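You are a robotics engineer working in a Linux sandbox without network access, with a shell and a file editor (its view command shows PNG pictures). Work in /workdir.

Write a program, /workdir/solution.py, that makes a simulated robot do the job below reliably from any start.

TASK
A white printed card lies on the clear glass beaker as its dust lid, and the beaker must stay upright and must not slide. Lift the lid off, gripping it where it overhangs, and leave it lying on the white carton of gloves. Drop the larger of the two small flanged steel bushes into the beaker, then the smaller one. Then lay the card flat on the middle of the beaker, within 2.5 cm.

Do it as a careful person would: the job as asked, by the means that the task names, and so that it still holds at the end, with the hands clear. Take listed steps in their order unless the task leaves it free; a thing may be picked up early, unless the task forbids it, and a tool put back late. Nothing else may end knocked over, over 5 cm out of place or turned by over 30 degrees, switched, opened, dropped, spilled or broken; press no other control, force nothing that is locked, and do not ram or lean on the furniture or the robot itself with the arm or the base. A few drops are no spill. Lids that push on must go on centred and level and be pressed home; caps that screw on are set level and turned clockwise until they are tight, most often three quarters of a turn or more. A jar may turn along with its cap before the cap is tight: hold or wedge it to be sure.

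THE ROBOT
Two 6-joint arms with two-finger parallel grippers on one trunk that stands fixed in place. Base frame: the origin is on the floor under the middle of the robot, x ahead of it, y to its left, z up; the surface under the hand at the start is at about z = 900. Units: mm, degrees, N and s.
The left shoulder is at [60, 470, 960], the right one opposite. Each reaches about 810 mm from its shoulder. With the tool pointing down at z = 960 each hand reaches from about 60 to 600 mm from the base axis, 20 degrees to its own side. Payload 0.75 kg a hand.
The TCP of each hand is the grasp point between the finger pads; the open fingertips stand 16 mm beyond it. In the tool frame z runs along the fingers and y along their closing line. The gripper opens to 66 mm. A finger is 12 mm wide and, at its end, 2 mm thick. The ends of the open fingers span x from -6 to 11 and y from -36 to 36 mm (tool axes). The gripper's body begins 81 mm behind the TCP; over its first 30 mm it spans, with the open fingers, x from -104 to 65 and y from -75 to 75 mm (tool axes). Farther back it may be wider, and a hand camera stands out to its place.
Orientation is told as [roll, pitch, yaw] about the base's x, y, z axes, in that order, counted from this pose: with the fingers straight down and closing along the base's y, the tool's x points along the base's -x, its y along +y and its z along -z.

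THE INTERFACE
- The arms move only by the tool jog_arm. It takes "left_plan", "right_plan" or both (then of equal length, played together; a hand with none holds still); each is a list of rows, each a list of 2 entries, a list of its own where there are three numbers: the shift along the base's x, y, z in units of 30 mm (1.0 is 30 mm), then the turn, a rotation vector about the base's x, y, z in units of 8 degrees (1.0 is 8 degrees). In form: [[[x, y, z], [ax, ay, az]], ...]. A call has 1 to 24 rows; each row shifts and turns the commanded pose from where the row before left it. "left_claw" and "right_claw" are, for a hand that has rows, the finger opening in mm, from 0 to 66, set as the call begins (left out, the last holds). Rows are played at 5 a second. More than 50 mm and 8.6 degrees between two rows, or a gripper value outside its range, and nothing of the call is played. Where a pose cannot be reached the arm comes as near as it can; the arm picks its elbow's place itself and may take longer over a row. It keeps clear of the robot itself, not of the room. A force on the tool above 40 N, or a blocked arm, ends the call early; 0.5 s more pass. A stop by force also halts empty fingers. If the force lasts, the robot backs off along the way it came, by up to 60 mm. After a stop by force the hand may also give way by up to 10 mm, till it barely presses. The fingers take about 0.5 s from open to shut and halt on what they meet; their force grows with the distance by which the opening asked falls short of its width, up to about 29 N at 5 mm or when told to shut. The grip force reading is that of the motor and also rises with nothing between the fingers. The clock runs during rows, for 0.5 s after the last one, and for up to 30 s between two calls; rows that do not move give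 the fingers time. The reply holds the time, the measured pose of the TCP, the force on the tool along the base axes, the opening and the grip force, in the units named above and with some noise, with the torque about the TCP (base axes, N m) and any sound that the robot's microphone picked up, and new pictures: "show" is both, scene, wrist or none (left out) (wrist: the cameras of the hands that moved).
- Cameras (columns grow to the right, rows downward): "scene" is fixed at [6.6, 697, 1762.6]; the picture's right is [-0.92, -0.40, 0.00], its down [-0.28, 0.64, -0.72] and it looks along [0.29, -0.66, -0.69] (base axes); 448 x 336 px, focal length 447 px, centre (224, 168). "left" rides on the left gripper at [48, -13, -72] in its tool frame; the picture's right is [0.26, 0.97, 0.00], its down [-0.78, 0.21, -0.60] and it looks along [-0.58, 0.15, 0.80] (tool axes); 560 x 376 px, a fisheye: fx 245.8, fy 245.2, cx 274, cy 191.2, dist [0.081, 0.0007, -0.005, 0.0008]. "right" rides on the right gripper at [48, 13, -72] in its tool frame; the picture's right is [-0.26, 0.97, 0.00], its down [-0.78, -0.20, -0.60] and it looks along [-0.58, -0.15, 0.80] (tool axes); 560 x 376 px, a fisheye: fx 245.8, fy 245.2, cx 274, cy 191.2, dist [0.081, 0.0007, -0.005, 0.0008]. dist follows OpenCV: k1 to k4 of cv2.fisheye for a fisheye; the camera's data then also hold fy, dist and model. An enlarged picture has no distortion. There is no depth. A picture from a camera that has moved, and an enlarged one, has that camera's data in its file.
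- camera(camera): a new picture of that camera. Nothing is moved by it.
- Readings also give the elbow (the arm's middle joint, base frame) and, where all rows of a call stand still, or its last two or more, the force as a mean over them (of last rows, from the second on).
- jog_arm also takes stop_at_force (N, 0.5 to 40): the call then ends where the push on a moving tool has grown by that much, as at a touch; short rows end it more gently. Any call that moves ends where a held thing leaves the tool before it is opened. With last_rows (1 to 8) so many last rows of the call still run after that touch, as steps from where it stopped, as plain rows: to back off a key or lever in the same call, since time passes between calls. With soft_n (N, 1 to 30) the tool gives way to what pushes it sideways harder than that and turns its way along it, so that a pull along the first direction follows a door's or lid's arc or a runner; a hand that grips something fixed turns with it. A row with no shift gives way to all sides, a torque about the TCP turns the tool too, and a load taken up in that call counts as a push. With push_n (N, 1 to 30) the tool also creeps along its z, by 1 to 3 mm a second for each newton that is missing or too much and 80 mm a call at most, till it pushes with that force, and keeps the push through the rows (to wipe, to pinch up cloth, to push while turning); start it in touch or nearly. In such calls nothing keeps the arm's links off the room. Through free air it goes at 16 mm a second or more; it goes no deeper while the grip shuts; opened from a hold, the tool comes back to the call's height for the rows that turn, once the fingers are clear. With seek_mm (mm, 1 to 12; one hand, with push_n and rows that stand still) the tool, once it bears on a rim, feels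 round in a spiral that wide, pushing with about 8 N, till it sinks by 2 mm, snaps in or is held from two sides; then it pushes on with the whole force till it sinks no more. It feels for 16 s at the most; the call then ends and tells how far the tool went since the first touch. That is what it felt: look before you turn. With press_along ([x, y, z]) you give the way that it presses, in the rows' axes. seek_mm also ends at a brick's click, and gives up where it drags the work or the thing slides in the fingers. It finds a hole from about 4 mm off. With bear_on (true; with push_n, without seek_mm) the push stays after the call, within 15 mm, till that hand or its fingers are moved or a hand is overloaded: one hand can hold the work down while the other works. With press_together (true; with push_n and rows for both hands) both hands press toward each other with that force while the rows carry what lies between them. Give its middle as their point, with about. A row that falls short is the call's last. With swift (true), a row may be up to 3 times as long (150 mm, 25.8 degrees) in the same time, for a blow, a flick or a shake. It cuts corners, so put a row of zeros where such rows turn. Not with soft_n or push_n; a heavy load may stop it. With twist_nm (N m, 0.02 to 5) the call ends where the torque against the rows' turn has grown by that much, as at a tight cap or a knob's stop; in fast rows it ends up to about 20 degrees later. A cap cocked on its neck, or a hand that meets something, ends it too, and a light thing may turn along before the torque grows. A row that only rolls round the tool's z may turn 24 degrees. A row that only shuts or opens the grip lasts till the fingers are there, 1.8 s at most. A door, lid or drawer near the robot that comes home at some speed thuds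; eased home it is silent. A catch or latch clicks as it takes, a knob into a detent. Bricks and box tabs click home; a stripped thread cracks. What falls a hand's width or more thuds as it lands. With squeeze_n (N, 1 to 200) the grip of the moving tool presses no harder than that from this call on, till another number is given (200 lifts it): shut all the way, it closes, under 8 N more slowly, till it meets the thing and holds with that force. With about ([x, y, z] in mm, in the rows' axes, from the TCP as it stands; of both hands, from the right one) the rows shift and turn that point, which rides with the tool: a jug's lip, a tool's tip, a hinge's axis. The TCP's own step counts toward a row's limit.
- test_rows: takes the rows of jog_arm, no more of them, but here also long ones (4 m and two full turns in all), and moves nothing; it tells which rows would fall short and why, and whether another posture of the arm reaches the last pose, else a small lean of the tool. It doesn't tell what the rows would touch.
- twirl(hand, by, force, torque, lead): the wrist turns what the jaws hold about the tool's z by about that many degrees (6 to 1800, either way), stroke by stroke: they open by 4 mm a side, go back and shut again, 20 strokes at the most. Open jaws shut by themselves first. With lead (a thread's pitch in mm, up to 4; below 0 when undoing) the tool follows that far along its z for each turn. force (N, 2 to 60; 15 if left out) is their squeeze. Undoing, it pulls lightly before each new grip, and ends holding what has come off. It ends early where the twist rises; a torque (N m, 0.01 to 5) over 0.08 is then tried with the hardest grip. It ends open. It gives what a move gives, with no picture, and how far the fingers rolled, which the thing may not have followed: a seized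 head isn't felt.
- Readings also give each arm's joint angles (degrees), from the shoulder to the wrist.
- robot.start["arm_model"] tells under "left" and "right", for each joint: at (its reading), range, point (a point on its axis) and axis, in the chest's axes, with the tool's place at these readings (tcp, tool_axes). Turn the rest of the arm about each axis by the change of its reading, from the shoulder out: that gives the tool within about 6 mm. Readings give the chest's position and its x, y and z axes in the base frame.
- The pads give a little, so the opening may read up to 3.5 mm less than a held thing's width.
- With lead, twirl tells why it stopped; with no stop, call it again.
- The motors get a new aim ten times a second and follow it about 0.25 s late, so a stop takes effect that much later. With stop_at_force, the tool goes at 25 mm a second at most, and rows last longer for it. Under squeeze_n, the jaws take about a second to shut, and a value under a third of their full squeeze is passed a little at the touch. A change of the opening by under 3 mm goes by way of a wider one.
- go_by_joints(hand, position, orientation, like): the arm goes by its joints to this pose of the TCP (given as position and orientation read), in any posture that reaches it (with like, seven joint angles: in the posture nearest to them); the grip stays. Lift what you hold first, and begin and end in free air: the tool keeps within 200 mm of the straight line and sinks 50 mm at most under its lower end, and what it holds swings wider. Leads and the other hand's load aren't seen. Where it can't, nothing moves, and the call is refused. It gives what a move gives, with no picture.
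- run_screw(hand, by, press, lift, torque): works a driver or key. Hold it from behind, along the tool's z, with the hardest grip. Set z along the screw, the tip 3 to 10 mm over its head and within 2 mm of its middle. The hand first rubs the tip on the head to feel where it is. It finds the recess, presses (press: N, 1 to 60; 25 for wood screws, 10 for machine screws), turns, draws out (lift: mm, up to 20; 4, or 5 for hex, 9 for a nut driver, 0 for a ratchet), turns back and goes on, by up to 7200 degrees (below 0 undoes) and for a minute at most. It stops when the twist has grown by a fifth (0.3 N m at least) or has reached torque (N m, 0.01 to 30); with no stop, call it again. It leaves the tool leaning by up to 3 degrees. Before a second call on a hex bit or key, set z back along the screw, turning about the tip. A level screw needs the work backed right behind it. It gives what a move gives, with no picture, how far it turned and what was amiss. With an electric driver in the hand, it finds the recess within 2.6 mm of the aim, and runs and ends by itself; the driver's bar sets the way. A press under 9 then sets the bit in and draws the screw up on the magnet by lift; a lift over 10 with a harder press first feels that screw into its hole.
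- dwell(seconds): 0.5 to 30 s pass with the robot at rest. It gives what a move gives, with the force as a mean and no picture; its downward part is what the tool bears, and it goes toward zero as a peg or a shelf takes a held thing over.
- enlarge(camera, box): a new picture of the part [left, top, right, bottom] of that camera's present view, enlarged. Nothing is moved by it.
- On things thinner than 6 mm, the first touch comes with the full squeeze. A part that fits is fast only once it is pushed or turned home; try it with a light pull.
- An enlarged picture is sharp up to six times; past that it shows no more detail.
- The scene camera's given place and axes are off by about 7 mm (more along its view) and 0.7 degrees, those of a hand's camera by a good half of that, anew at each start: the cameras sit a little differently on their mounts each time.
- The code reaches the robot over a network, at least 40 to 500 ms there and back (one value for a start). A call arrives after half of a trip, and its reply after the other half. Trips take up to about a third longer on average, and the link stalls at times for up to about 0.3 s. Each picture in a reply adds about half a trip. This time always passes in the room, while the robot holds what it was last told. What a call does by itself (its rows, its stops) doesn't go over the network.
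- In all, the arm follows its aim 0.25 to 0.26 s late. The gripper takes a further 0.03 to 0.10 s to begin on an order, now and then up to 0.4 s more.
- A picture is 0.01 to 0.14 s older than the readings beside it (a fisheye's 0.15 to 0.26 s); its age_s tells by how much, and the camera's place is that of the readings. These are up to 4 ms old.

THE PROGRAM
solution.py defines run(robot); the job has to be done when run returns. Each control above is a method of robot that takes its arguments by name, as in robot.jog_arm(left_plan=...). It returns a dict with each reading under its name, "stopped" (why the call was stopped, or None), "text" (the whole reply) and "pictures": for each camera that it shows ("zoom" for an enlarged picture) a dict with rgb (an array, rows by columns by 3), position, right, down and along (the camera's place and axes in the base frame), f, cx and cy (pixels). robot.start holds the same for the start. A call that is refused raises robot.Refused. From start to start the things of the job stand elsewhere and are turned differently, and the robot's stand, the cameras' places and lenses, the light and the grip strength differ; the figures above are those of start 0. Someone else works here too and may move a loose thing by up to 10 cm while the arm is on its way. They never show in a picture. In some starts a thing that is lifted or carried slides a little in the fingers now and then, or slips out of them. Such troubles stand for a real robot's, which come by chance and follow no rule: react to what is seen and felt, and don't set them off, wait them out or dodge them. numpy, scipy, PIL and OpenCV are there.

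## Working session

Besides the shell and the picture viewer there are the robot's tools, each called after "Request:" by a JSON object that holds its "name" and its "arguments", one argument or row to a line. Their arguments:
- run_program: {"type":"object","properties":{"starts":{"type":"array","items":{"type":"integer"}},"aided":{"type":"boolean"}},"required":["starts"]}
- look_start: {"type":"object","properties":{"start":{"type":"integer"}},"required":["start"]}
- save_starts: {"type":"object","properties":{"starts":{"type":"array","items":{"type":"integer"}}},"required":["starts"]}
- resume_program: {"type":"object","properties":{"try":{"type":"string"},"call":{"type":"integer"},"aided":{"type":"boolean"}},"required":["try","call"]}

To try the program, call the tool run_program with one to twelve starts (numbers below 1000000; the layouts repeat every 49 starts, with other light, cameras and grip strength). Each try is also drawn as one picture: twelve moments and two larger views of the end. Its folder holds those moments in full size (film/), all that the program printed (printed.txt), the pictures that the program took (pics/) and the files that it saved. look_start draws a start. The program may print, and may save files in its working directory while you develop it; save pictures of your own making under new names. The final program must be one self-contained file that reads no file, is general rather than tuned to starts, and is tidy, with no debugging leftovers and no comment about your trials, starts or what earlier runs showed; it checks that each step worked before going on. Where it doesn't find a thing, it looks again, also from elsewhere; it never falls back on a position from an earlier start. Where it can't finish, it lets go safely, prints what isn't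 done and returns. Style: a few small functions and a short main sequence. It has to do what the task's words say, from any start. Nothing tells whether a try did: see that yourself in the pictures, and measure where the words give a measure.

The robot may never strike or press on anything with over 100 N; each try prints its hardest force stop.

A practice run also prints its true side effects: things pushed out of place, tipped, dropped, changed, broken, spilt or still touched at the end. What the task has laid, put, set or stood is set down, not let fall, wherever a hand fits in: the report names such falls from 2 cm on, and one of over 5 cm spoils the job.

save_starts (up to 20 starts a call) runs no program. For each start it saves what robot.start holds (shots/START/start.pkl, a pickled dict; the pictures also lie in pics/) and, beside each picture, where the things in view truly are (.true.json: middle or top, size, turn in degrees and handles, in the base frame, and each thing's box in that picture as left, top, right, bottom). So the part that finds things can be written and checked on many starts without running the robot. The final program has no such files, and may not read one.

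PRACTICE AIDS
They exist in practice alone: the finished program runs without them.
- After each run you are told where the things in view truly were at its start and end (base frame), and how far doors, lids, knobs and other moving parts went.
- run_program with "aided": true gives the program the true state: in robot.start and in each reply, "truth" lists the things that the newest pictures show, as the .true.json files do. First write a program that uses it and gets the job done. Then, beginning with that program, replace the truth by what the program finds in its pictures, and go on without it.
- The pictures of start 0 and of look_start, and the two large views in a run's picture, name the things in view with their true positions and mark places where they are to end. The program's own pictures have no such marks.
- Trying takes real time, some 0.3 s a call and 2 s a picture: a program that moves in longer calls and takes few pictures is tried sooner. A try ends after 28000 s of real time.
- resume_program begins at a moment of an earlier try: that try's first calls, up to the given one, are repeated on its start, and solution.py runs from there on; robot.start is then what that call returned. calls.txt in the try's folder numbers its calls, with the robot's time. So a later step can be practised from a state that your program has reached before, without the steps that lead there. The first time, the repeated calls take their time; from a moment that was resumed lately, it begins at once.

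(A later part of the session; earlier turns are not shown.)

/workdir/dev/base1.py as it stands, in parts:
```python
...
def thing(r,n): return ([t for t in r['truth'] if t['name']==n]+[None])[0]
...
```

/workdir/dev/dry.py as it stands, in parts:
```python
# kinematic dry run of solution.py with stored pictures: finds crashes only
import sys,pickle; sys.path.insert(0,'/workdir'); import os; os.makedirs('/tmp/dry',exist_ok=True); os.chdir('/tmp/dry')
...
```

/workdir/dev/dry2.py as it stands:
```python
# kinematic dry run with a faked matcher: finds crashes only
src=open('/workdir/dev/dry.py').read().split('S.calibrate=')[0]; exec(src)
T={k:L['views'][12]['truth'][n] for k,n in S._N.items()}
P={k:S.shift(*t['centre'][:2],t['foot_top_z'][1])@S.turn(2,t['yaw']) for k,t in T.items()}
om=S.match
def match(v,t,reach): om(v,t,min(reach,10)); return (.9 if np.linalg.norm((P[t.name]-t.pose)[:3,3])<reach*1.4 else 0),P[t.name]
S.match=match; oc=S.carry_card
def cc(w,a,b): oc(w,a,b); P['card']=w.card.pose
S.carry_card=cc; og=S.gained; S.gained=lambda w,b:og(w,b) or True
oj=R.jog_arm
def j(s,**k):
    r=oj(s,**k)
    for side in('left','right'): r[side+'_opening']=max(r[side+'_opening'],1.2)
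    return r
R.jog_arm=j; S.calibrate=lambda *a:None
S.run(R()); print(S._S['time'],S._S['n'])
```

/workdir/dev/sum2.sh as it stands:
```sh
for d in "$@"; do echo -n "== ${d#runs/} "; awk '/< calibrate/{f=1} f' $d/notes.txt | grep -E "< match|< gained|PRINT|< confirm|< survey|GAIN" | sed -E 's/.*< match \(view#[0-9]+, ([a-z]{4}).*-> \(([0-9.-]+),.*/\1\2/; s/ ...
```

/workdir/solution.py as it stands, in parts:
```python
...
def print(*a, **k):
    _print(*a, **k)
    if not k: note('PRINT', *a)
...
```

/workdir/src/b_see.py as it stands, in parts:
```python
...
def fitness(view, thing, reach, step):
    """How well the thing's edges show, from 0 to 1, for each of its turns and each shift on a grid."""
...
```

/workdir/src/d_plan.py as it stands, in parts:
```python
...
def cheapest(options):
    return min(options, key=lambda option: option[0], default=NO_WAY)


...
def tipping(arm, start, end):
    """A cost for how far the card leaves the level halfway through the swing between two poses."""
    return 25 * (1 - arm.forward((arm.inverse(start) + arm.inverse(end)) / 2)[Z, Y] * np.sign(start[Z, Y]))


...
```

```bash
cd /workdir && ls runs | tail -14; ls -la runs/019_start1007 2>/dev/null; tail -5 runs/019_start1007/notes.txt 2>/dev/null; sh dev/sum2.sh runs/019_* 2>&1 | cut -c1-420; for d in runs/019_*; do tail -1 $d/notes.txt | sed 's/.*cpu/cpu/'; done | tr '\n' ' '; df -h /workdir | tail -1
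```

```text
018_start107
018_start110
018_start98
019_start1000
019_start1001
019_start1002
019_start1003
019_start1004
019_start1005
019_start1006
019_start1008
019_start1009
019_start1010
019_start1011
== 019_start1000 card98 larg89 smal92 cart98 cart98 card84 cart78 card84 C(0.5 -2.4) cart67 C(0. 0.) cart42 card83 beak55 larg88 larg85 C(0. 0.) beak53 C(-0.5 -2.) gTrue beak56 smal92 smal87 C(0. -0.5) beak54 C(-0.2 -1.) gTrue cart42 card80 beak56 card77 C(-0.5 -1.) beak68 C(-1.2 -0.7) card79 Done. 
== 019_start1001 card97 larg90 smal94 cart98 cart98 card86 cart79 card72 C(1. 0.3) cart67 C(3.2 -0.8) cart41 card78 beak56 larg90 larg03 Trouble: the large bush is no longer where it was beak59 larg76 larg83 C(0. -0.5) beak51 C(1. 0.3) gTrue beak53 smal93 smal96 C(0.5 -1.5) beak48 C(-1. -0.3) gTrue cart42 card79 beak52 card80 C(2.9 -1.1) beak65 C(0.6 -1.9) card79 Done. 
== 019_start1002 card97 larg88 smal93 cart98 cart98 card86 cart75 card79 C(-2.3 -0.7) cart74 C(-1.9 1.4) cart42 card82 beak56 larg88 larg93 C(0.5 0.) beak48 C(0. 0.) gTrue beak50 smal91 smal89 C(0. -0.5) beak47 C(-3.8 -3.4) gTrue cart42 card80 beak52 card79 C(-0.8 1.3) beak65 C(-1.8 -3.8) card82 Done. 
== 019_start1003 card98 larg92 smal93 cart98 cart98 card88 cart80 card51 C(-0.1 1.1) cart51 C(0. 0.) cart47 card82 beak68 larg90 larg84 C(-0.5 0.5) beak55 C(-1.1 0.9) gTrue beak70 smal93 smal93 C(-0.5 -2.) beak59 C(1. 0.1) gTrue cart46 card81 beak70 card61 C(2.4 0.3) beak37 C(-0.2 3.) card85 Done. 
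== 019_start1004 card98 larg90 smal92 cart97 cart98 card85 cart80 card70 C(3.1 3.4) cart64 C(0.5 2.3) cart50 card82 beak49 larg90 larg04 Trouble: the large bush is no longer where it was beak47 larg89 larg88 C(-0.5 1.) beak55 C(2.2 -2.9) gTrue beak50 smal92 smal92 C(0.5 -1.5) beak47 C(0. 0.) gTrue cart51 card78 beak44 card61 C(0.7 -0.8) beak54 C(1.1 -2.) card78 Done. 
== 019_start1005 card97 larg86 smal94 cart98 cart98 card85 cart81 card82 C(0.9 0.6) cart73 C(-0.2 1.7) cart45 card79 beak60 larg88 larg83 C(-0.5 0.) beak56 C(0.3 1.4) gTrue beak65 smal92 smal93 C(0.5 -1.) beak52 C(0. 0.) gTrue cart45 card82 beak65 card80 C(1.5 3.1) beak68 C(1.7 1.1) card83 Done. 
== 019_start1006 card98 larg89 smal93 cart98 cart98 card85 cart80 card54 C(1.3 0.8) cart71 C(-1.5 0.8) cart43 card82 beak59 larg90 larg90 C(0.5 0.5) beak56 C(0.3 1.) gTrue beak57 smal91 smal87 C(0. -0.5) beak47 C(-1. 0.3) gTrue cart42 card83 beak55 card71 C(-2.6 1.7) beak47 C(-1. 0.3) card86 Done. 
== 019_start1008 card98 larg87 smal95 cart98 cart98 card86 cart81 card80 C(-1.1 0.) cart66 C(-0.9 1.4) cart49 card86 beak59 larg88 larg95 C(0.5 1.) beak59 C(-1. 0.) gTrue beak57 smal93 smal95 C(0.5 -0.5) beak59 C(-0. -1.) gTrue cart51 card85 beak56 card81 C(0. 0.) beak58 C(-0.1 -2.) card84 Done. 
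== 019_start1009 card98 larg89 smal92 cart98 cart98 card85 cart76 card82 C(3.1 3.2) cart56 C(0. 0.) cart45 card76 beak54 larg89 larg82 C(0. 0.5) beak58 C(1.4 0.4) gTrue beak50 smal91 smal89 C(-1. 0.) beak54 C(0.9 -0.5) gTrue cart46 card79 beak48 card78 C(3.3 -0.1) beak54 C(-1.4 -0.4) card84 Done. 
== 019_start1010 card98 larg91 smal95 cart98 cart98 card85 cart78 card78 C(2. -0.8) cart71 C(-1.7 0.2) cart49 card77 beak60 larg91 larg93 C(1.5 -0.5) beak56 C(0.4 0.9) gTrue beak66 smal93 smal90 C(0. 0.) beak51 C(0.7 1.9) gTrue cart49 card79 beak67 card81 C(0. 0.) beak63 C(0. 0.) card81 Done. 
== 019_start1011 card97 larg83 smal92 cart98 cart98 card82 cart79 card74 C(0.9 2.2) cart72 C(0. 1.7) cart40 card79 beak58 larg83 larg80 C(-1. -1.) beak57 C(1.1 -0.9) gTrue beak63 smal93 smal96 C(0. -1.) beak49 C(0.9 1.1) gTrue cart40 card75 beak62 card78 C(1. 1.2) beak64 C(0.1 -1.) card83 Done. 
cpu 49.977953784 cpu 50.646218473 cpu 51.199664333 cpu 49.222985852 cpu 51.713716555 cpu 49.595354388 cpu 50.395940417 cpu 49.211108394 cpu 52.862343052 cpu 49.704440689 cpu 51.987740137 /dev/vda        252G  6.6G   75G   9% /
```

View /workdir/runs/019_start1004/film.png

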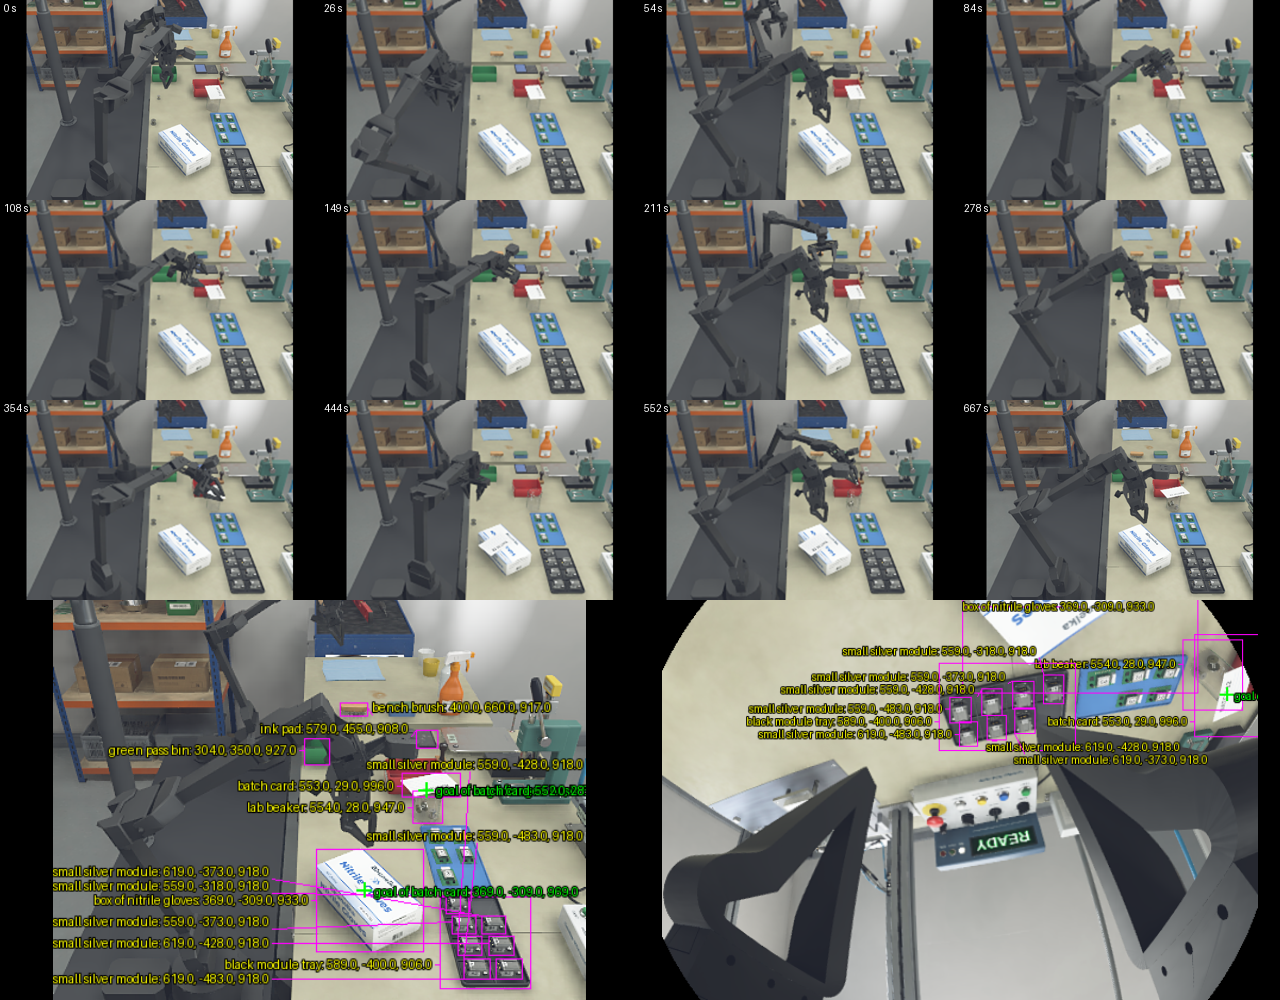

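```bash
cd /workdir && cat src/?_*.py > solution.py && awk 'length>120{print FILENAME": "FNR": "length": "$0}' src/?_*.py; python - <<'E'
import ast,re,collections
src=open('solution.py').read()
t=ast.parse(src)
names=collections.Counter(re.findall(r'[A-Za-z_]\w*',src))
for n in ast.walk(t):
    if isinstance(n,(ast.FunctionDef,ast.ClassDef)) and names[n.name]<2: print('unused def',n.name)
    if isinstance(n,(ast.Import,ast.ImportFrom)):
        for a in n.names:
            if names[a.asname or a.name]<2: print('unused import',a.name)
    if isinstance(n,ast.FunctionDef):
        st={x.id for x in ast.walk(n) if isinstance(x,ast.Name) and isinstance(x.ctx,ast.Store)}|{a.arg for a in n.args.args}
        ld={x.id for x in ast.walk(n) if isinstance(x,ast.Name) and isinstance(x.ctx,ast.Load)}
        if st-ld-{'_'}: print('unused local',n.name,st-ld-{'_'})
        if n.end_lineno-n.lineno>17: print('long',n.name,n.end_lineno-n.lineno+1)
print(repr(src[-120:])); print(len(re.findall(r'\n\n\n\n',src)), len(re.findall(r' +\n',src)))
print(sum(isinstance(n,ast.FunctionDef) for n in ast.walk(t)))
E
for s in 21 24 70 1001 1004 22 71 1002 23 72 1003; do for d in runs/*_start$s; do echo -n "$d: "; grep -c "no longer" $d/printed.txt; done; done 2>/dev/null | tr '\n' ' '
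```

```text
src/b_see.py: 112: 121:         votes += np.minimum(amid, 0.5) * ndimage.maximum_filter(fitness(view, anywhere, reach, step).max(axis=0), 9) ** 6
src/c_world.py: 44: 123:         return [thing for thing in (self.beaker, self.carton, *self.bushes) if thing is not but and thing.pose is not None]
src/d_plan.py: 84: 122:                 best = cheapest([best, (cost + extra + effort + tipping(arm, pick[-1], lay[-1]), (arm, pick, lay, pose))])
long calibrate 19
long scoop 26
unused def run
' persist(robot, world, World.park)\n    print("Not done: " + "; ".join(step[0] for step in steps) if steps else "Done.")\n'
0 0
92
runs/013_start21: 0 runs/014_start21: 0 runs/013_start24: 0 runs/014_start24: 0 runs/015_start24: 1 runs/017_start70: 0 runs/019_start1001: 1 runs/019_start1004: 1 runs/013_start22: 0 runs/014_start22: 0 runs/017_start71: 0 runs/019_start1002: 0 runs/013_start23: 0 runs/014_start23: 0 runs/017_start72: 1 runs/019_start1003: 0 
```

```bash
cd /workdir && python - <<'E'
import sys; sys.path.insert(0,'dev')
def sub(f,old,new):
    s=open(f).read(); assert s.count(old)==1,(f,old); open(f,'w').write(s.replace(old,new))
sub('src/b_see.py',"""        votes += np.minimum(amid, 0.5) * ndimage.maximum_filter(fitness(view, anywhere, reach, step).max(axis=0), 9) ** 6
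""","""        scores = ndimage.maximum_filter(fitness(view, anywhere, reach, step).max(axis=0), 9)
        votes += np.minimum(amid, 0.5) * scores ** 6
""")
sub('src/c_world.py',"""        return [thing for thing in (self.beaker, self.carton, *self.bushes) if thing is not but and thing.pose is not None]
""","""        things = self.beaker, self.carton, *self.bushes
        return [thing for thing in things if thing is not but and thing.pose is not None]
""")
sub('src/d_plan.py',"""                best = cheapest([best, (cost + extra + effort + tipping(arm, pick[-1], lay[-1]), (arm, pick, lay, pose))])
""","""                effort += tipping(arm, pick[-1], lay[-1])
                best = cheapest([best, (cost + extra + effort, (arm, pick, lay, pose))])
""")
E
cat src/?_*.py dev/wrap.py > solution.py; (cd dev && timeout 550 python dry2.py runs/012_start9 2>&1 | tail -3); cat src/?_*.py > solution.py; python -c "import solution; print('ok')"; grep -c "dev only\|truth\|open(" solution.py; wc -l solution.py; rm -rf __pycache__
```

```text
Done.
401.6999999999989 165
ok
0
915 solution.py
```

Request:
{"name": "run_program", "arguments": {
  "starts": [37,38,39,40,41,42,43,44,45,46,47,48]
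}}

```text
start 37: the program ran to its end; ended at 596 s after 209 calls; force stops 0; side effects: none; picture: runs/020_start37/film.png
truly, at the start (base frame, mm): batch card middle [502.0, -50.0, 996.0], turned 180.0 degrees; box of nitrile gloves middle [431.0, -384.0, 933.0], turned -55.0 degrees; large flanged bush middle [414.0, 32.0, 911.0], turned 80.0 degrees; lab beaker middle [502.0, -52.0, 947.0], turned 90.0 degrees; small flanged bush middle [368.0, -22.0, 910.0], turned 86.0 degrees; green pass bin middle [352.0, 350.0, 927.0], turned 90.0 degrees; bench brush middle [450.0, 660.0, 917.0], turned 175.0 degrees; ink pad middle [627.0, 455.0, 908.0], turned -90.0 degrees; cleaning sponge middle [620.0, 660.0, 916.0]; green circuit board middle [608.0, -145.0, 910.0], turned 94.0 degrees
truly, at the end (base frame, mm): batch card middle [498.0, -48.0, 996.0], turned -178.0 degrees; box of nitrile gloves middle [431.0, -384.0, 933.0], turned -55.0 degrees; large flanged bush middle [493.0, -65.0, 915.0], turned 90.0 degrees; lab beaker middle [502.0, -52.0, 947.0], turned 90.0 degrees; small flanged bush middle [510.0, -33.0, 913.0], turned 158.0 degrees; green pass bin middle [352.0, 350.0, 927.0], turned 90.0 degrees; bench brush middle [450.0, 660.0, 917.0], turned 175.0 degrees; small silver module middle [607.0, -483.0, 918.0], turned 87.0 degrees; small silver module middle [607.0, -428.0, 918.0], turned 89.0 degrees; small silver module middle [607.0, -373.0, 918.0], turned 91.0 degrees; ink pad middle [627.0, 455.0, 908.0], turned -90.0 degrees; small silver module middle [607.0, -318.0, 918.0], turned 93.0 degrees; black module tray middle [637.0, -400.0, 906.0], turned 90.0 degrees; small silver module middle [667.0, -483.0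, 918.0], turned 88.0 degrees; small silver module middle [667.0, -428.0, 918.0], turned 90.0 degrees
truly, parts that move: tools drawer slides from 0 (shut) to 340 (open) mm: 0 at the start, 0 to 0 on the way, 0 at the end; gauge plunger slides from 0 (shut) to 20 (open) mm: -0 at the start, -0 to -0 on the way, -0 at the end; bench scale tare button slides from 0 (shut) to 2 (open) mm: -0 at the start, -0 to -0 on the way, -0 at the end; shims drawer slides from 0 (shut) to 340 (open) mm: 0 at the start, 0 to 0 on the way, 0 at the end; press ram slides from -1 (shut) to 52 (open) mm: -0 at the start, -0 to -0 on the way, -0 at the end; marking press lever turns from 0 (shut) to 80 (open) degrees: -0 at the start, -0 to -0 on the way, -0 at the end; packing drawer slides from 0 (shut) to 340 (open) mm: 0 at the start, 0 to 0 on the way, 0 at the end; spares drawer slides from 0 (shut) to 340 (open) mm: 0 at the start, 0 to 0 on the way, 0 at the end
Done.

start 38: the program ran to its end; ended at 557 s after 203 calls; force stops 0; side effects: none; picture: runs/020_start38/film.png
truly, at the start (base frame, mm): batch card middle [522.0, -188.0, 996.0], turned 129.0 degrees; box of nitrile gloves middle [379.0, -349.0, 933.0], turned 13.0 degrees; large flanged bush middle [428.0, -88.0, 911.0], turned 170.0 degrees; lab beaker middle [521.0, -189.0, 947.0], turned 39.0 degrees; small flanged bush middle [455.0, 65.0, 910.0], turned 120.0 degrees; bench brush middle [400.0, 610.0, 917.0], turned 175.0 degrees; green pass bin middle [380.0, 300.0, 927.0], turned 90.0 degrees; cleaning sponge middle [570.0, 610.0, 916.0]; ink pad middle [655.0, 405.0, 908.0], turned -90.0 degrees; shims drawer middle [392.0, -265.0, 763.0], slid to 0.0 (shut 0.0, open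 340.0); green circuit board middle [636.0, -269.0, 910.0], turned 93.0 degrees; small silver module middle [635.0, -367.0, 918.0], turned 93.0 degrees; green circuit board middle [636.0, -195.0, 910.0], turned 94.0 degrees
truly, at the end (base frame, mm): batch card middle [521.0, -190.0, 996.0], turned 129.0 degrees; box of nitrile gloves middle [379.0, -349.0, 933.0], turned 13.0 degrees; large flanged bush middle [527.0, -183.0, 915.0], turned 153.0 degrees; lab beaker middle [521.0, -189.0, 947.0], turned 39.0 degrees; small flanged bush middle [506.0, -196.0, 913.0], turned 129.0 degrees; green pass bin middle [380.0, 300.0, 927.0], turned 90.0 degrees; small silver module middle [635.0, -477.0, 918.0], turned 89.0 degrees; small silver module middle [635.0, -422.0, 918.0], turned 91.0 degrees; small silver module middle [635.0, -532.0, 918.0], turned 87.0 degrees; ink pad middle [655.0, 405.0, 908.0], turned -90.0 degrees; small silver module middle [635.0, -367.0, 918.0], turned 93.0 degrees
truly, parts that move: shims drawer slides from 0 (shut) to 340 (open) mm: 0 at the start, 0 to 0 on the way, 0 at the end; gauge plunger slides from 0 (shut) to 20 (open) mm: -0 at the start, -0 to -0 on the way, -0 at the end; height gauge slide slides from 0 (shut) to 80 (open) mm: 80 at the start, 80 to 80 on the way, 80 at the end; flux remover spray trigger turns from 0 (shut) to 20 (open) degrees: -0 at the start, -0 to -0 on the way, -0 at the end; bench scale tare button slides from 0 (shut) to 2 (open) mm: -0 at the start, -0 to -0 on the way, -0 at the end; tools drawer slides from 0 (shut) to 340 (open) mm: 0 at the start, 0 to 0 on the way, 0 at the end; marking press lever turns from 0 (shut) to 80 (open) degrees: -0 at the start, -0 to -0 on the way, -0 at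 the end; press ram slides from -1 (shut) to 52 (open) mm: -0 at the start, -0 to -0 on the way, -0 at the end
Done.

start 39: the program ran to its end; ended at 565 s after 204 calls; force stops 0; side effects: none; picture: runs/020_start39/film.png
truly, at the start (base frame, mm): batch card middle [551.0, -72.0, 996.0], turned -143.0 degrees; box of nitrile gloves middle [439.0, -349.0, 933.0], turned 90.0 degrees; large flanged bush middle [454.0, -5.0, 911.0], turned 168.0 degrees; lab beaker middle [552.0, -73.0, 947.0], turned 127.0 degrees; small flanged bush middle [378.0, 81.0, 910.0], turned 43.0 degrees; green pass bin middle [400.0, 350.0, 927.0], turned 90.0 degrees; bench brush middle [400.0, 660.0, 917.0], turned 175.0 degrees; cleaning sponge middle [570.0, 660.0, 916.0]; shims drawer middle [392.0, -215.0, 763.0], slid to 0.0 (shut 0.0, open 340.0); ink pad middle [675.0, 455.0, 908.0], turned -90.0 degrees
truly, at the end (base frame, mm): batch card middle [551.0, -74.0, 996.0], turned -144.0 degrees; box of nitrile gloves middle [439.0, -349.0, 933.0], turned 90.0 degrees; large flanged bush middle [555.0, -70.0, 915.0], turned 168.0 degrees; lab beaker middle [552.0, -73.0, 947.0], turned 127.0 degrees; small flanged bush middle [552.0, -71.0, 937.0], turned 22.0 degrees; green pass bin middle [400.0, 350.0, 927.0], turned 90.0 degrees; small silver module middle [655.0, -482.0, 918.0], turned 87.0 degrees; small silver module middle [655.0, -427.0, 918.0], turned 89.0 degrees; small silver module middle [655.0, -372.0, 918.0], turned 91.0 degrees
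truly, parts that move: shims drawer slides from 0 (shut) to 340 (open) mm: 0 at the start, 0 to 0 on the way, 0 at the end; tools drawer slides from 0 (shut) to 340 (open) mm: 0 at the start, 0 to 0 on the way, 0 at the end; gauge plunger slides from 0 (shut) to 20 (open) mm: -0 at the start, -0 to -0 on the way, -0 at the end; marking press lever turns from 0 (shut) to 80 (open) degrees: -0 at the start, -0 to -0 on the way, -0 at the end; height gauge slide slides from 0 (shut) to 80 (open) mm: 80 at the start, 80 to 80 on the way, 80 at the end; press ram slides from -1 (shut) to 52 (open) mm: -0 at the start, -0 to -0 on the way, -0 at the end; bench scale tare button slides from 0 (shut) to 2 (open) mm: -0 at the start, -0 to -0 on the way, -0 at the end; spares drawer slides from 0 (shut) to 340 (open) mm: 0 at the start, 0 to 0 on the way, 0 at the end
Done.

start 40: the program ran to its end; ended at 636 s after 212 calls; force stops 0; side effects: none; picture: runs/020_start40/film.png
truly, at the start (base frame, mm): batch card middle [489.0, 72.0, 996.0], turned 119.0 degrees; box of nitrile gloves middle [364.0, -193.0, 933.0], turned 26.0 degrees; large flanged bush middle [248.0, 92.0, 911.0], turned -74.0 degrees; lab beaker middle [487.0, 71.0, 947.0], turned 29.0 degrees; small flanged bush middle [413.0, 109.0, 910.0], turned 57.0 degrees; green pass bin middle [350.0, 436.0, 927.0], turned 90.0 degrees; green circuit board middle [606.0, -133.0, 910.0], turned 93.0 degrees; green circuit board middle [606.0, -59.0, 910.0], turned 94.0 degrees; red reject bin middle [585.0, 266.0, 927.0], turned 90.0 degrees; shims drawer middle [392.0, -165.0, 763.0], slid to 0.0 (shut 0.0, open 340.0); small silver module middle [605.0, -231.0, 918.0],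 turned 93.0 degrees
truly, at the end (base frame, mm): batch card middle [493.0, 68.0, 996.0], turned 121.0 degrees; box of nitrile gloves middle [364.0, -193.0, 933.0], turned 25.0 degrees; large flanged bush middle [498.0, 67.0, 915.0], turned -59.0 degrees; lab beaker middle [489.0, 70.0, 947.0], turned 28.0 degrees; small flanged bush middle [495.0, 63.0, 937.0], turned 63.0 degrees; green pass bin middle [350.0, 436.0, 927.0], turned 90.0 degrees; bench brush middle [400.0, 710.0, 917.0], turned 175.0 degrees; small silver module middle [605.0, -397.0, 918.0], turned 87.0 degrees; ink pad middle [625.0, 541.0, 908.0], turned -90.0 degrees; small silver module middle [605.0, -342.0, 918.0], turned 89.0 degrees; red reject bin middle [585.0, 266.0, 927.0], turned 90.0 degrees; small silver module middle [605.0, -286.0, 918.0], turned 91.0 degrees
truly, parts that move: shims drawer slides from 0 (shut) to 340 (open) mm: 0 at the start, 0 to 0 on the way, 0 at the end; tools drawer slides from 0 (shut) to 340 (open) mm: 0 at the start, 0 to 0 on the way, 0 at the end; gauge plunger slides from 0 (shut) to 20 (open) mm: -0 at the start, -0 to -0 on the way, -0 at the end; marking press lever turns from 0 (shut) to 80 (open) degrees: -0 at the start, -0 to -0 on the way, -0 at the end; press ram slides from -1 (shut) to 52 (open) mm: -0 at the start, -0 to -0 on the way, -0 at the end; height gauge slide slides from 0 (shut) to 80 (open) mm: 80 at the start, 80 to 80 on the way, 80 at the end; bench scale tare button slides from 0 (shut) to 2 (open) mm: -0 at the start, -0 to -0 on the way, -0 at the end; packing drawer slides from 0 (shut) to 340 (open) mm: 0 at the start, 0 to 0 on the way, 0 at the end
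Done.

start 41: the program ran to its end; ended at 617 s after 208 calls; force stops 0; side effects: none; picture: runs/020_start41/film.png
truly, at the start (base frame, mm): batch card middle [540.0, 82.0, 996.0], turned 147.0 degrees; box of nitrile gloves middle [437.0, -285.0, 933.0], turned -174.0 degrees; large flanged bush middle [312.0, 30.0, 911.0], turned -37.0 degrees; lab beaker middle [539.0, 81.0, 947.0], turned 57.0 degrees; small flanged bush middle [445.0, 63.0, 910.0], turned 145.0 degrees; green pass bin middle [383.0, 400.0, 927.0], turned 90.0 degrees
truly, at the end (base frame, mm): batch card middle [545.0, 78.0, 996.0], turned 146.0 degrees; box of nitrile gloves middle [437.0, -285.0, 933.0], turned -174.0 degrees; large flanged bush middle [537.0, 73.0, 915.0], turned 7.0 degrees; lab beaker middle [540.0, 80.0, 947.0], turned 57.0 degrees; small flanged bush middle [559.0, 81.0, 914.0], turned 113.0 degrees; green pass bin middle [383.0, 400.0, 927.0], turned 90.0 degrees; bench brush middle [450.0, 710.0, 917.0], turned 175.0 degrees; small silver module middle [638.0, -433.0, 918.0], turned 87.0 degrees; ink pad middle [658.0, 505.0, 908.0], turned -90.0 degrees; small silver module middle [638.0, -378.0, 918.0], turned 89.0 degrees
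truly, parts that move: tools drawer slides from 0 (shut) to 340 (open) mm: 0 at the start, 0 to 0 on the way, 0 at the end; gauge plunger slides from 0 (shut) to 20 (open) mm: -0 at the start, -0 to -0 on the way, -0 at the end; marking press lever turns from 0 (shut) to 80 (open) degrees: -0 at the start, -0 to -0 on the way, -0 at the end; bench scale tare button slides from 0 (shut) to 2 (open) mm: -0 at the start, -0 to -0 on the way, -0 at the end; press ram slides from -1 (shut) to 52 (open) mm: -0 at the start, -0 to -0 on the way, -0 at the end; shims drawer slides from 0 (shut) to 340 (open) mm: 0 at the start, 0 to 0 on the way, 0 at the end; spares drawer slides from 0 (shut) to 340 (open) mm: 0 at the start, 0 to 0 on the way, 0 at the end; packing drawer slides from 0 (shut) to 340 (open) mm: 0 at the start, 0 to 0 on the way, 0 at the end
Done.

start 42: the program ran to its end; ended at 634 s after 226 calls; force stops 0; side effects: none; picture: runs/020_start42/film.png
truly, at the start (base frame, mm): batch card middle [671.0, 116.0, 996.0], turned -65.0 degrees; box of nitrile gloves middle [612.0, -207.0, 933.0], turned 125.0 degrees; large flanged bush middle [480.0, 115.0, 911.0], turned -78.0 degrees; lab beaker middle [673.0, 117.0, 947.0], turned -155.0 degrees; small flanged bush middle [508.0, 217.0, 910.0], turned 30.0 degrees; bench brush middle [550.0, 810.0, 917.0], turned 175.0 degrees; green pass bin middle [536.0, 500.0, 927.0], turned 90.0 degrees
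truly, at the end (base frame, mm): batch card middle [673.0, 114.0, 996.0], turned -65.0 degrees; box of nitrile gloves middle [612.0, -207.0, 933.0], turned 125.0 degrees; large flanged bush middle [686.0, 111.0, 916.0], turned -166.0 degrees; lab beaker middle [674.0, 115.0, 947.0], turned -155.0 degrees; small flanged bush middle [659.0, 108.0, 913.0], turned 172.0 degrees; green pass bin middle [536.0, 500.0, 927.0], turned 90.0 degrees
truly, parts that move: tools drawer slides from 0 (shut) to 340 (open) mm: 0 at the start, 0 to 0 on the way, 0 at the end; marking press lever turns from 0 (shut) to 80 (open) degrees: -0 at the start, -0 to -0 on the way, -0 at the end; press ram slides from -1 (shut) to 52 (open) mm: -0 at the start, -0 to -0 on the way, -0 at the end; shims drawer slides from 0 (shut) to 340 (open) mm: 0 at the start, 0 to 0 on the way, 0 at the end; gauge plunger slides from 0 (shut) to 20 (open) mm: -0 at the start, -0 to -0 on the way, -0 at the end; spares drawer slides from 0 (shut) to 340 (open) mm: 0 at the start, 0 to 0 on the way, 0 at the end; packing drawer slides from 0 (shut) to 340 (open) mm: 0 at the start, 0 to 0 on the way, 0 at the end
Trouble: the large bush is no longer where it was
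Done.

start 43: the program ran to its end; ended at 567 s after 172 calls; force stops 0; side effects: none; picture: runs/020_start43/film.png
truly, at the start (base frame, mm): batch card middle [655.0, 112.0, 996.0], turned 123.0 degrees; box of nitrile gloves middle [460.0, -274.0, 933.0], turned -17.0 degrees; large flanged bush middle [444.0, -139.0, 911.0], turned 148.0 degrees; lab beaker middle [654.0, 111.0, 947.0], turned 33.0 degrees; small flanged bush middle [379.0, 173.0, 910.0], turned 146.0 degrees; bench brush middle [450.0, 710.0, 917.0], turned 175.0 degrees; green pass bin middle [454.0, 400.0, 927.0], turned 90.0 degrees
truly, at the end (base frame, mm): batch card middle [423.0, -226.0, 967.0], turned 79.0 degrees; box of nitrile gloves middle [460.0, -274.0, 933.0], turned -17.0 degrees; large flanged bush middle [444.0, -139.0, 911.0], turned 148.0 degrees; lab beaker middle [654.0, 111.0, 947.0], turned 33.0 degrees; small flanged bush middle [379.0, 173.0, 910.0], turned 146.0 degrees; green pass bin middle [454.0, 400.0, 927.0], turned 90.0 degrees; bench brush middle [450.0, 710.0, 917.0], turned 175.0 degrees
truly, parts that move: tools drawer slides from 0 (shut) to 340 (open) mm: 0 at the start, 0 to 0 on the way, 0 at the end; gauge plunger slides from 0 (shut) to 20 (open) mm: -0 at the start, -0 to -0 on the way, -0 at the end; marking press lever turns from 0 (shut) to 80 (open) degrees: -0 at the start, -0 to -0 on the way, -0 at the end; press ram slides from -1 (shut) to 52 (open) mm: -0 at the start, -0 to -0 on the way, -0 at the end; shims drawer slides from 0 (shut) to 340 (open) mm: 0 at the start, 0 to 0 on the way, 0 at the end; height gauge slide slides from 0 (shut) to 80 (open) mm: 80 at the start, 80 to 80 on the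 way, 80 at the end; packing drawer slides from 0 (shut) to 340 (open) mm: 0 at the start, 0 to 0 on the way, 0 at the end; spares drawer slides from 0 (shut) to 340 (open) mm: 0 at the start, 0 to 0 on the way, 0 at the end
Trouble: neither arm can take the large bush to the beaker
Trouble: neither arm can take the large bush to the beaker
Trouble: neither arm can take the large bush to the beaker
Trouble: neither arm can take the large bush to the beaker
Not done: drop the large bush into the beaker; drop the small bush into the beaker; lay the card on the middle of the beaker

start 44: the program ran to its end; ended at 648 s after 228 calls; force stops 0; side effects: none; picture: runs/020_start44/film.png
truly, at the start (base frame, mm): batch card middle [448.0, -50.0, 996.0], turned 180.0 degrees; box of nitrile gloves middle [329.0, -344.0, 933.0], turned -96.0 degrees; large flanged bush middle [382.0, -101.0, 911.0], turned 29.0 degrees; lab beaker middle [448.0, -52.0, 947.0], turned 90.0 degrees; small flanged bush middle [274.0, -127.0, 910.0], turned -155.0 degrees; green pass bin middle [298.0, 350.0, 927.0], turned 90.0 degrees; bench brush middle [400.0, 660.0, 917.0], turned 175.0 degrees; ink pad middle [573.0, 455.0, 908.0], turned -90.0 degrees; green circuit board middle [554.0, -219.0, 910.0], turned 93.0 degrees; small silver module middle [553.0, -318.0, 918.0], turned 93.0 degrees; green circuit board middle [554.0, -145.0, 910.0], turned 94.0 degrees; small silver module middle [553.0, -373.0, 918.0], turned 91.0 degrees; green circuit board middle [554.0, -71.0, 910.0], turned 86.0 degrees; blue board tray middle [583.0, -145.0, 904.0], turned 90.0 degrees; cleaning sponge middle [570.0, 660.0, 916.0]; shims drawer middle [392.0, -215.0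, 763.0], slid to 0.0 (shut 0.0, open 340.0)
truly, at the end (base frame, mm): batch card middle [463.0, 45.0, 996.0], turned -165.0 degrees; box of nitrile gloves middle [329.0, -344.0, 933.0], turned -96.0 degrees; large flanged bush middle [469.0, 56.0, 915.0], turned -6.0 degrees; lab beaker middle [464.0, 44.0, 947.0], turned 92.0 degrees; small flanged bush middle [477.0, 56.0, 937.0], turned -163.0 degrees; green pass bin middle [298.0, 350.0, 927.0], turned 90.0 degrees; bench brush middle [400.0, 660.0, 917.0], turned 175.0 degrees; small silver module middle [553.0, -483.0, 918.0], turned 87.0 degrees; small silver module middle [553.0, -428.0, 918.0], turned 89.0 degrees; ink pad middle [573.0, 455.0, 908.0], turned -90.0 degrees; small silver module middle [553.0, -373.0, 918.0], turned 91.0 degrees; small silver module middle [553.0, -318.0, 918.0], turned 93.0 degrees; black module tray middle [583.0, -400.0, 906.0], turned 90.0 degrees; small silver module middle [613.0, -483.0, 918.0], turned 88.0 degrees; small silver module middle [613.0, -428.0, 918.0], turned 90.0 degrees; small silver module middle [613.0, -373.0, 918.0], turned 92.0 degrees
truly, parts that move: shims drawer slides from 0 (shut) to 340 (open) mm: 0 at the start, 0 to 0 on the way, 0 at the end; bench scale tare button slides from 0 (shut) to 2 (open) mm: -0 at the start, -0 to -0 on the way, -0 at the end; gauge plunger slides from 0 (shut) to 20 (open) mm: -0 at the start, -0 to -0 on the way, -0 at the end; marking press lever turns from 0 (shut) to 80 (open) degrees: -0 at the start, -0 to -0 on the way, -0 at the end; tools drawer slides from 0 (shut) to 340 (open) mm: 0 at the start, 0 to 0 on the way, 0 at the end; press ram slides from -1 (shut) to 52 (open) mm: -0 at the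 start, -0 to -0 on the way, -0 at the end
Trouble: the beaker is no longer where it was
Done.

start 45: the program ran to its end; ended at 628 s after 207 calls; force stops 0; side effects: none; picture: runs/020_start45/film.png
truly, at the start (base frame, mm): batch card middle [516.0, -10.0, 996.0], turned 109.0 degrees; box of nitrile gloves middle [470.0, -220.0, 933.0], turned 77.0 degrees; large flanged bush middle [345.0, -171.0, 911.0], turned -66.0 degrees; lab beaker middle [514.0, -11.0, 947.0], turned 19.0 degrees; small flanged bush middle [326.0, 104.0, 910.0], turned 109.0 degrees; green pass bin middle [379.0, 400.0, 927.0], turned 90.0 degrees; bench brush middle [400.0, 710.0, 917.0], turned 175.0 degrees; shims drawer middle [392.0, -165.0, 763.0], slid to 0.0 (shut 0.0, open 340.0); ink pad middle [654.0, 505.0, 908.0], turned -90.0 degrees; green circuit board middle [635.0, -169.0, 910.0], turned 93.0 degrees; small silver module middle [634.0, -268.0, 918.0], turned 93.0 degrees; cleaning sponge middle [570.0, 710.0, 916.0]; green circuit board middle [635.0, -95.0, 910.0], turned 94.0 degrees
truly, at the end (base frame, mm): batch card middle [518.0, -8.0, 996.0], turned 125.0 degrees; box of nitrile gloves middle [470.0, -220.0, 933.0], turned 77.0 degrees; large flanged bush middle [528.0, 2.0, 915.0], turned -70.0 degrees; lab beaker middle [515.0, -10.0, 947.0], turned 19.0 degrees; small flanged bush middle [512.0, -20.0, 914.0], turned 155.0 degrees; green pass bin middle [379.0, 400.0, 927.0], turned 90.0 degrees; small silver module middle [634.0, -433.0, 918.0], turned 87.0 degrees; ink pad middle [654.0, 505.0, 908.0], turned -90.0 degrees; small silver module middle [634.0, -378.0, 918.0], turned 89.0 degrees
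truly, parts that move: shims drawer slides from 0 (shut) to 340 (open) mm: 0 at the start, 0 to 0 on the way, 0 at the end; tools drawer slides from 0 (shut) to 340 (open) mm: 0 at the start, 0 to 0 on the way, 0 at the end; gauge plunger slides from 0 (shut) to 20 (open) mm: -0 at the start, -0 to -0 on the way, -0 at the end; marking press lever turns from 0 (shut) to 80 (open) degrees: -0 at the start, -0 to -0 on the way, -0 at the end; press ram slides from -1 (shut) to 52 (open) mm: -0 at the start, -0 to -0 on the way, -0 at the end; height gauge slide slides from 0 (shut) to 80 (open) mm: 80 at the start, 80 to 80 on the way, 80 at the end; bench scale tare button slides from 0 (shut) to 2 (open) mm: -0 at the start, -0 to -0 on the way, -0 at the end
Done.

start 46: the program ran to its end; ended at 576 s after 208 calls; force stops 0; side effects: none; picture: runs/020_start46/film.png
truly, at the start (base frame, mm): batch card middle [472.0, -27.0, 996.0], turned 159.0 degrees; box of nitrile gloves middle [422.0, -249.0, 933.0], turned 46.0 degrees; large flanged bush middle [306.0, -36.0, 911.0], turned -152.0 degrees; lab beaker middle [471.0, -28.0, 947.0], turned 69.0 degrees; small flanged bush middle [341.0, 33.0, 910.0], turned -158.0 degrees; green pass bin middle [397.0, 350.0, 927.0], turned 90.0 degrees; bench brush middle [400.0, 660.0, 917.0], turned 175.0 degrees; cleaning sponge middle [570.0, 660.0, 916.0]; ink pad middle [672.0, 455.0, 908.0], turned -90.0 degrees
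truly, at the end (base frame, mm): batch card middle [473.0, -25.0, 996.0], turned 160.0 degrees; box of nitrile gloves middle [422.0, -249.0, 933.0], turned 46.0 degrees; large flanged bush middle [472.0, -11.0, 916.0], turned 150.0 degrees; lab beaker middle [472.0, -27.0, 947.0], turned 69.0 degrees; small flanged bush middle [473.0, -43.0, 913.0], turned -157.0 degrees; green pass bin middle [397.0, 350.0, 927.0], turned 90.0 degrees; small silver module middle [652.0, -482.0, 918.0], turned 87.0 degrees; ink pad middle [672.0, 455.0, 908.0], turned -90.0 degrees; small silver module middle [652.0, -427.0, 918.0], turned 89.0 degrees
truly, parts that move: shims drawer slides from 0 (shut) to 340 (open) mm: 0 at the start, 0 to 0 on the way, 0 at the end; tools drawer slides from 0 (shut) to 340 (open) mm: 0 at the start, 0 to 0 on the way, 0 at the end; gauge plunger slides from 0 (shut) to 20 (open) mm: -0 at the start, -0 to -0 on the way, -0 at the end; marking press lever turns from 0 (shut) to 80 (open) degrees: -0 at the start, -0 to -0 on the way, -0 at the end; height gauge slide slides from 0 (shut) to 80 (open) mm: 80 at the start, 80 to 80 on the way, 80 at the end; press ram slides from -1 (shut) to 52 (open) mm: -0 at the start, -0 to -0 on the way, -0 at the end; bench scale tare button slides from 0 (shut) to 2 (open) mm: -0 at the start, -0 to -0 on the way, -0 at the end; spares drawer slides from 0 (shut) to 340 (open) mm: 0 at the start, 0 to 0 on the way, 0 at the end
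Done.

start 47: the program ran to its end; ended at 625 s after 225 calls; force stops 0; side effects: none; picture: runs/020_start47/film.png
truly, at the start (base frame, mm): batch card middle [524.0, 82.0, 996.0], turned -177.0 degrees; box of nitrile gloves middle [456.0, -347.0, 933.0], turned 122.0 degrees; large flanged bush middle [401.0, -112.0, 911.0], turned 111.0 degrees; lab beaker middle [524.0, 80.0, 947.0], turned 93.0 degrees; small flanged bush middle [290.0, 193.0, 910.0], turned 110.0 degrees; green pass bin middle [371.0, 400.0, 927.0], turned 90.0 degrees; bench brush middle [450.0, 710.0, 917.0], turned 175.0 degrees; ink pad middle [646.0, 505.0, 908.0], turned -90.0 degrees
truly, at the end (base frame, mm): batch card middle [523.0, 84.0, 996.0], turned -161.0 degrees; box of nitrile gloves middle [456.0, -347.0, 933.0], turned 122.0 degrees; large flanged bush middle [513.0, 90.0, 915.0], turned 144.0 degrees; lab beaker middle [524.0, 80.0, 947.0], turned 93.0 degrees; small flanged bush middle [527.0, 79.0, 916.0], turned 120.0 degrees; green pass bin middle [371.0, 400.0, 927.0], turned 90.0 degrees; small silver module middle [626.0, -433.0, 918.0], turned 87.0 degrees; ink pad middle [646.0, 505.0, 908.0], turned -90.0 degrees; small silver module middle [626.0, -378.0, 918.0], turned 89.0 degrees; small silver module middle [626.0, -323.0, 918.0], turned 91.0 degrees
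truly, parts that move: tools drawer slides from 0 (shut) to 340 (open) mm: 0 at the start, 0 to 0 on the way, 0 at the end; bench scale tare button slides from 0 (shut) to 2 (open) mm: -0 at the start, -0 to -0 on the way, -0 at the end; gauge plunger slides from 0 (shut) to 20 (open) mm: -0 at the start, -0 to -0 on the way, -0 at the end; marking press lever turns from 0 (shut) to 80 (open) degrees: -0 at the start, -0 to -0 on the way, -0 at the end; press ram slides from -1 (shut) to 52 (open) mm: -0 at the start, -0 to -0 on the way, -0 at the end; shims drawer slides from 0 (shut) to 340 (open) mm: 0 at the start, 0 to 0 on the way, 0 at the end; packing drawer slides from 0 (shut) to 340 (open) mm: 0 at the start, 0 to 0 on the way, 0 at the end; spares drawer slides from 0 (shut) to 340 (open) mm: 0 at the start, 0 to 0 on the way, 0 at the end
Done.

start 48: the program ran to its end; ended at 559 s after 207 calls; force stops 0; side effects: none; picture: runs/020_start48/film.png
truly, at the start (base frame, mm): batch card middle [496.0, -81.0, 996.0], turned 115.0 degrees; box of nitrile gloves middle [381.0, -274.0, 933.0], turned -168.0 degrees; large flanged bush middle [240.0, -81.0, 911.0], turned -110.0 degrees; lab beaker middle [494.0, -82.0, 947.0], turned 25.0 degrees; small flanged bush middle [337.0, 59.0, 910.0], turned -6.0 degrees; green pass bin middle [378.0, 350.0, 927.0], turned 90.0 degrees; bench brush middle [400.0, 660.0, 917.0], turned 175.0 degrees; cleaning sponge middle [570.0, 660.0, 916.0]; ink pad middle [653.0, 455.0, 908.0], turned -90.0 degrees; shims drawer middle [392.0, -215.0, 763.0], slid to 0.0 (shut 0.0, open 340.0)
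truly, at the end (base frame, mm): batch card middle [496.0, -85.0, 996.0], turned 116.0 degrees; box of nitrile gloves middle [381.0, -274.0, 933.0], turned -168.0 degrees; large flanged bush middle [502.0, -72.0, 915.0], turned -124.0 degrees; lab beaker middle [495.0, -81.0, 947.0], turned 25.0 degrees; small flanged bush middle [497.0, -80.0, 937.0], turned -27.0 degrees; green pass bin middle [378.0, 350.0, 927.0], turned 90.0 degrees; small silver module middle [633.0, -483.0, 918.0], turned 87.0 degrees; small silver module middle [633.0, -428.0, 918.0], turned 89.0 degrees; small silver module middle [633.0, -373.0, 918.0], turned 91.0 degrees; ink pad middle [653.0, 455.0, 908.0], turned -90.0 degrees; small silver module middle [633.0, -318.0, 918.0], turned 93.0 degrees
truly, parts that move: shims drawer slides from 0 (shut) to 340 (open) mm: 0 at the start, 0 to 0 on the way, 0 at the end; tools drawer slides from 0 (shut) to 340 (open) mm: 0 at the start, 0 to 0 on the way, 0 at the end; gauge plunger slides from 0 (shut) to 20 (open) mm: -0 at the start, -0 to -0 on the way, -0 at the end; marking press lever turns from 0 (shut) to 80 (open) degrees: -0 at the start, -0 to -0 on the way, -0 at the end; press ram slides from -1 (shut) to 52 (open) mm: -0 at the start, -0 to -0 on the way, -0 at the end; height gauge slide slides from 0 (shut) to 80 (open) mm: 80 at the start, 80 to 80 on the way, 80 at the end; bench scale tare button slides from 0 (shut) to 2 (open) mm: -0 at the start, -0 to -0 on the way, -0 at the end; spares drawer slides from 0 (shut) to 340 (open) mm: 0 at the start, 0 to 0 on the way, 0 at the end
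Done.
```

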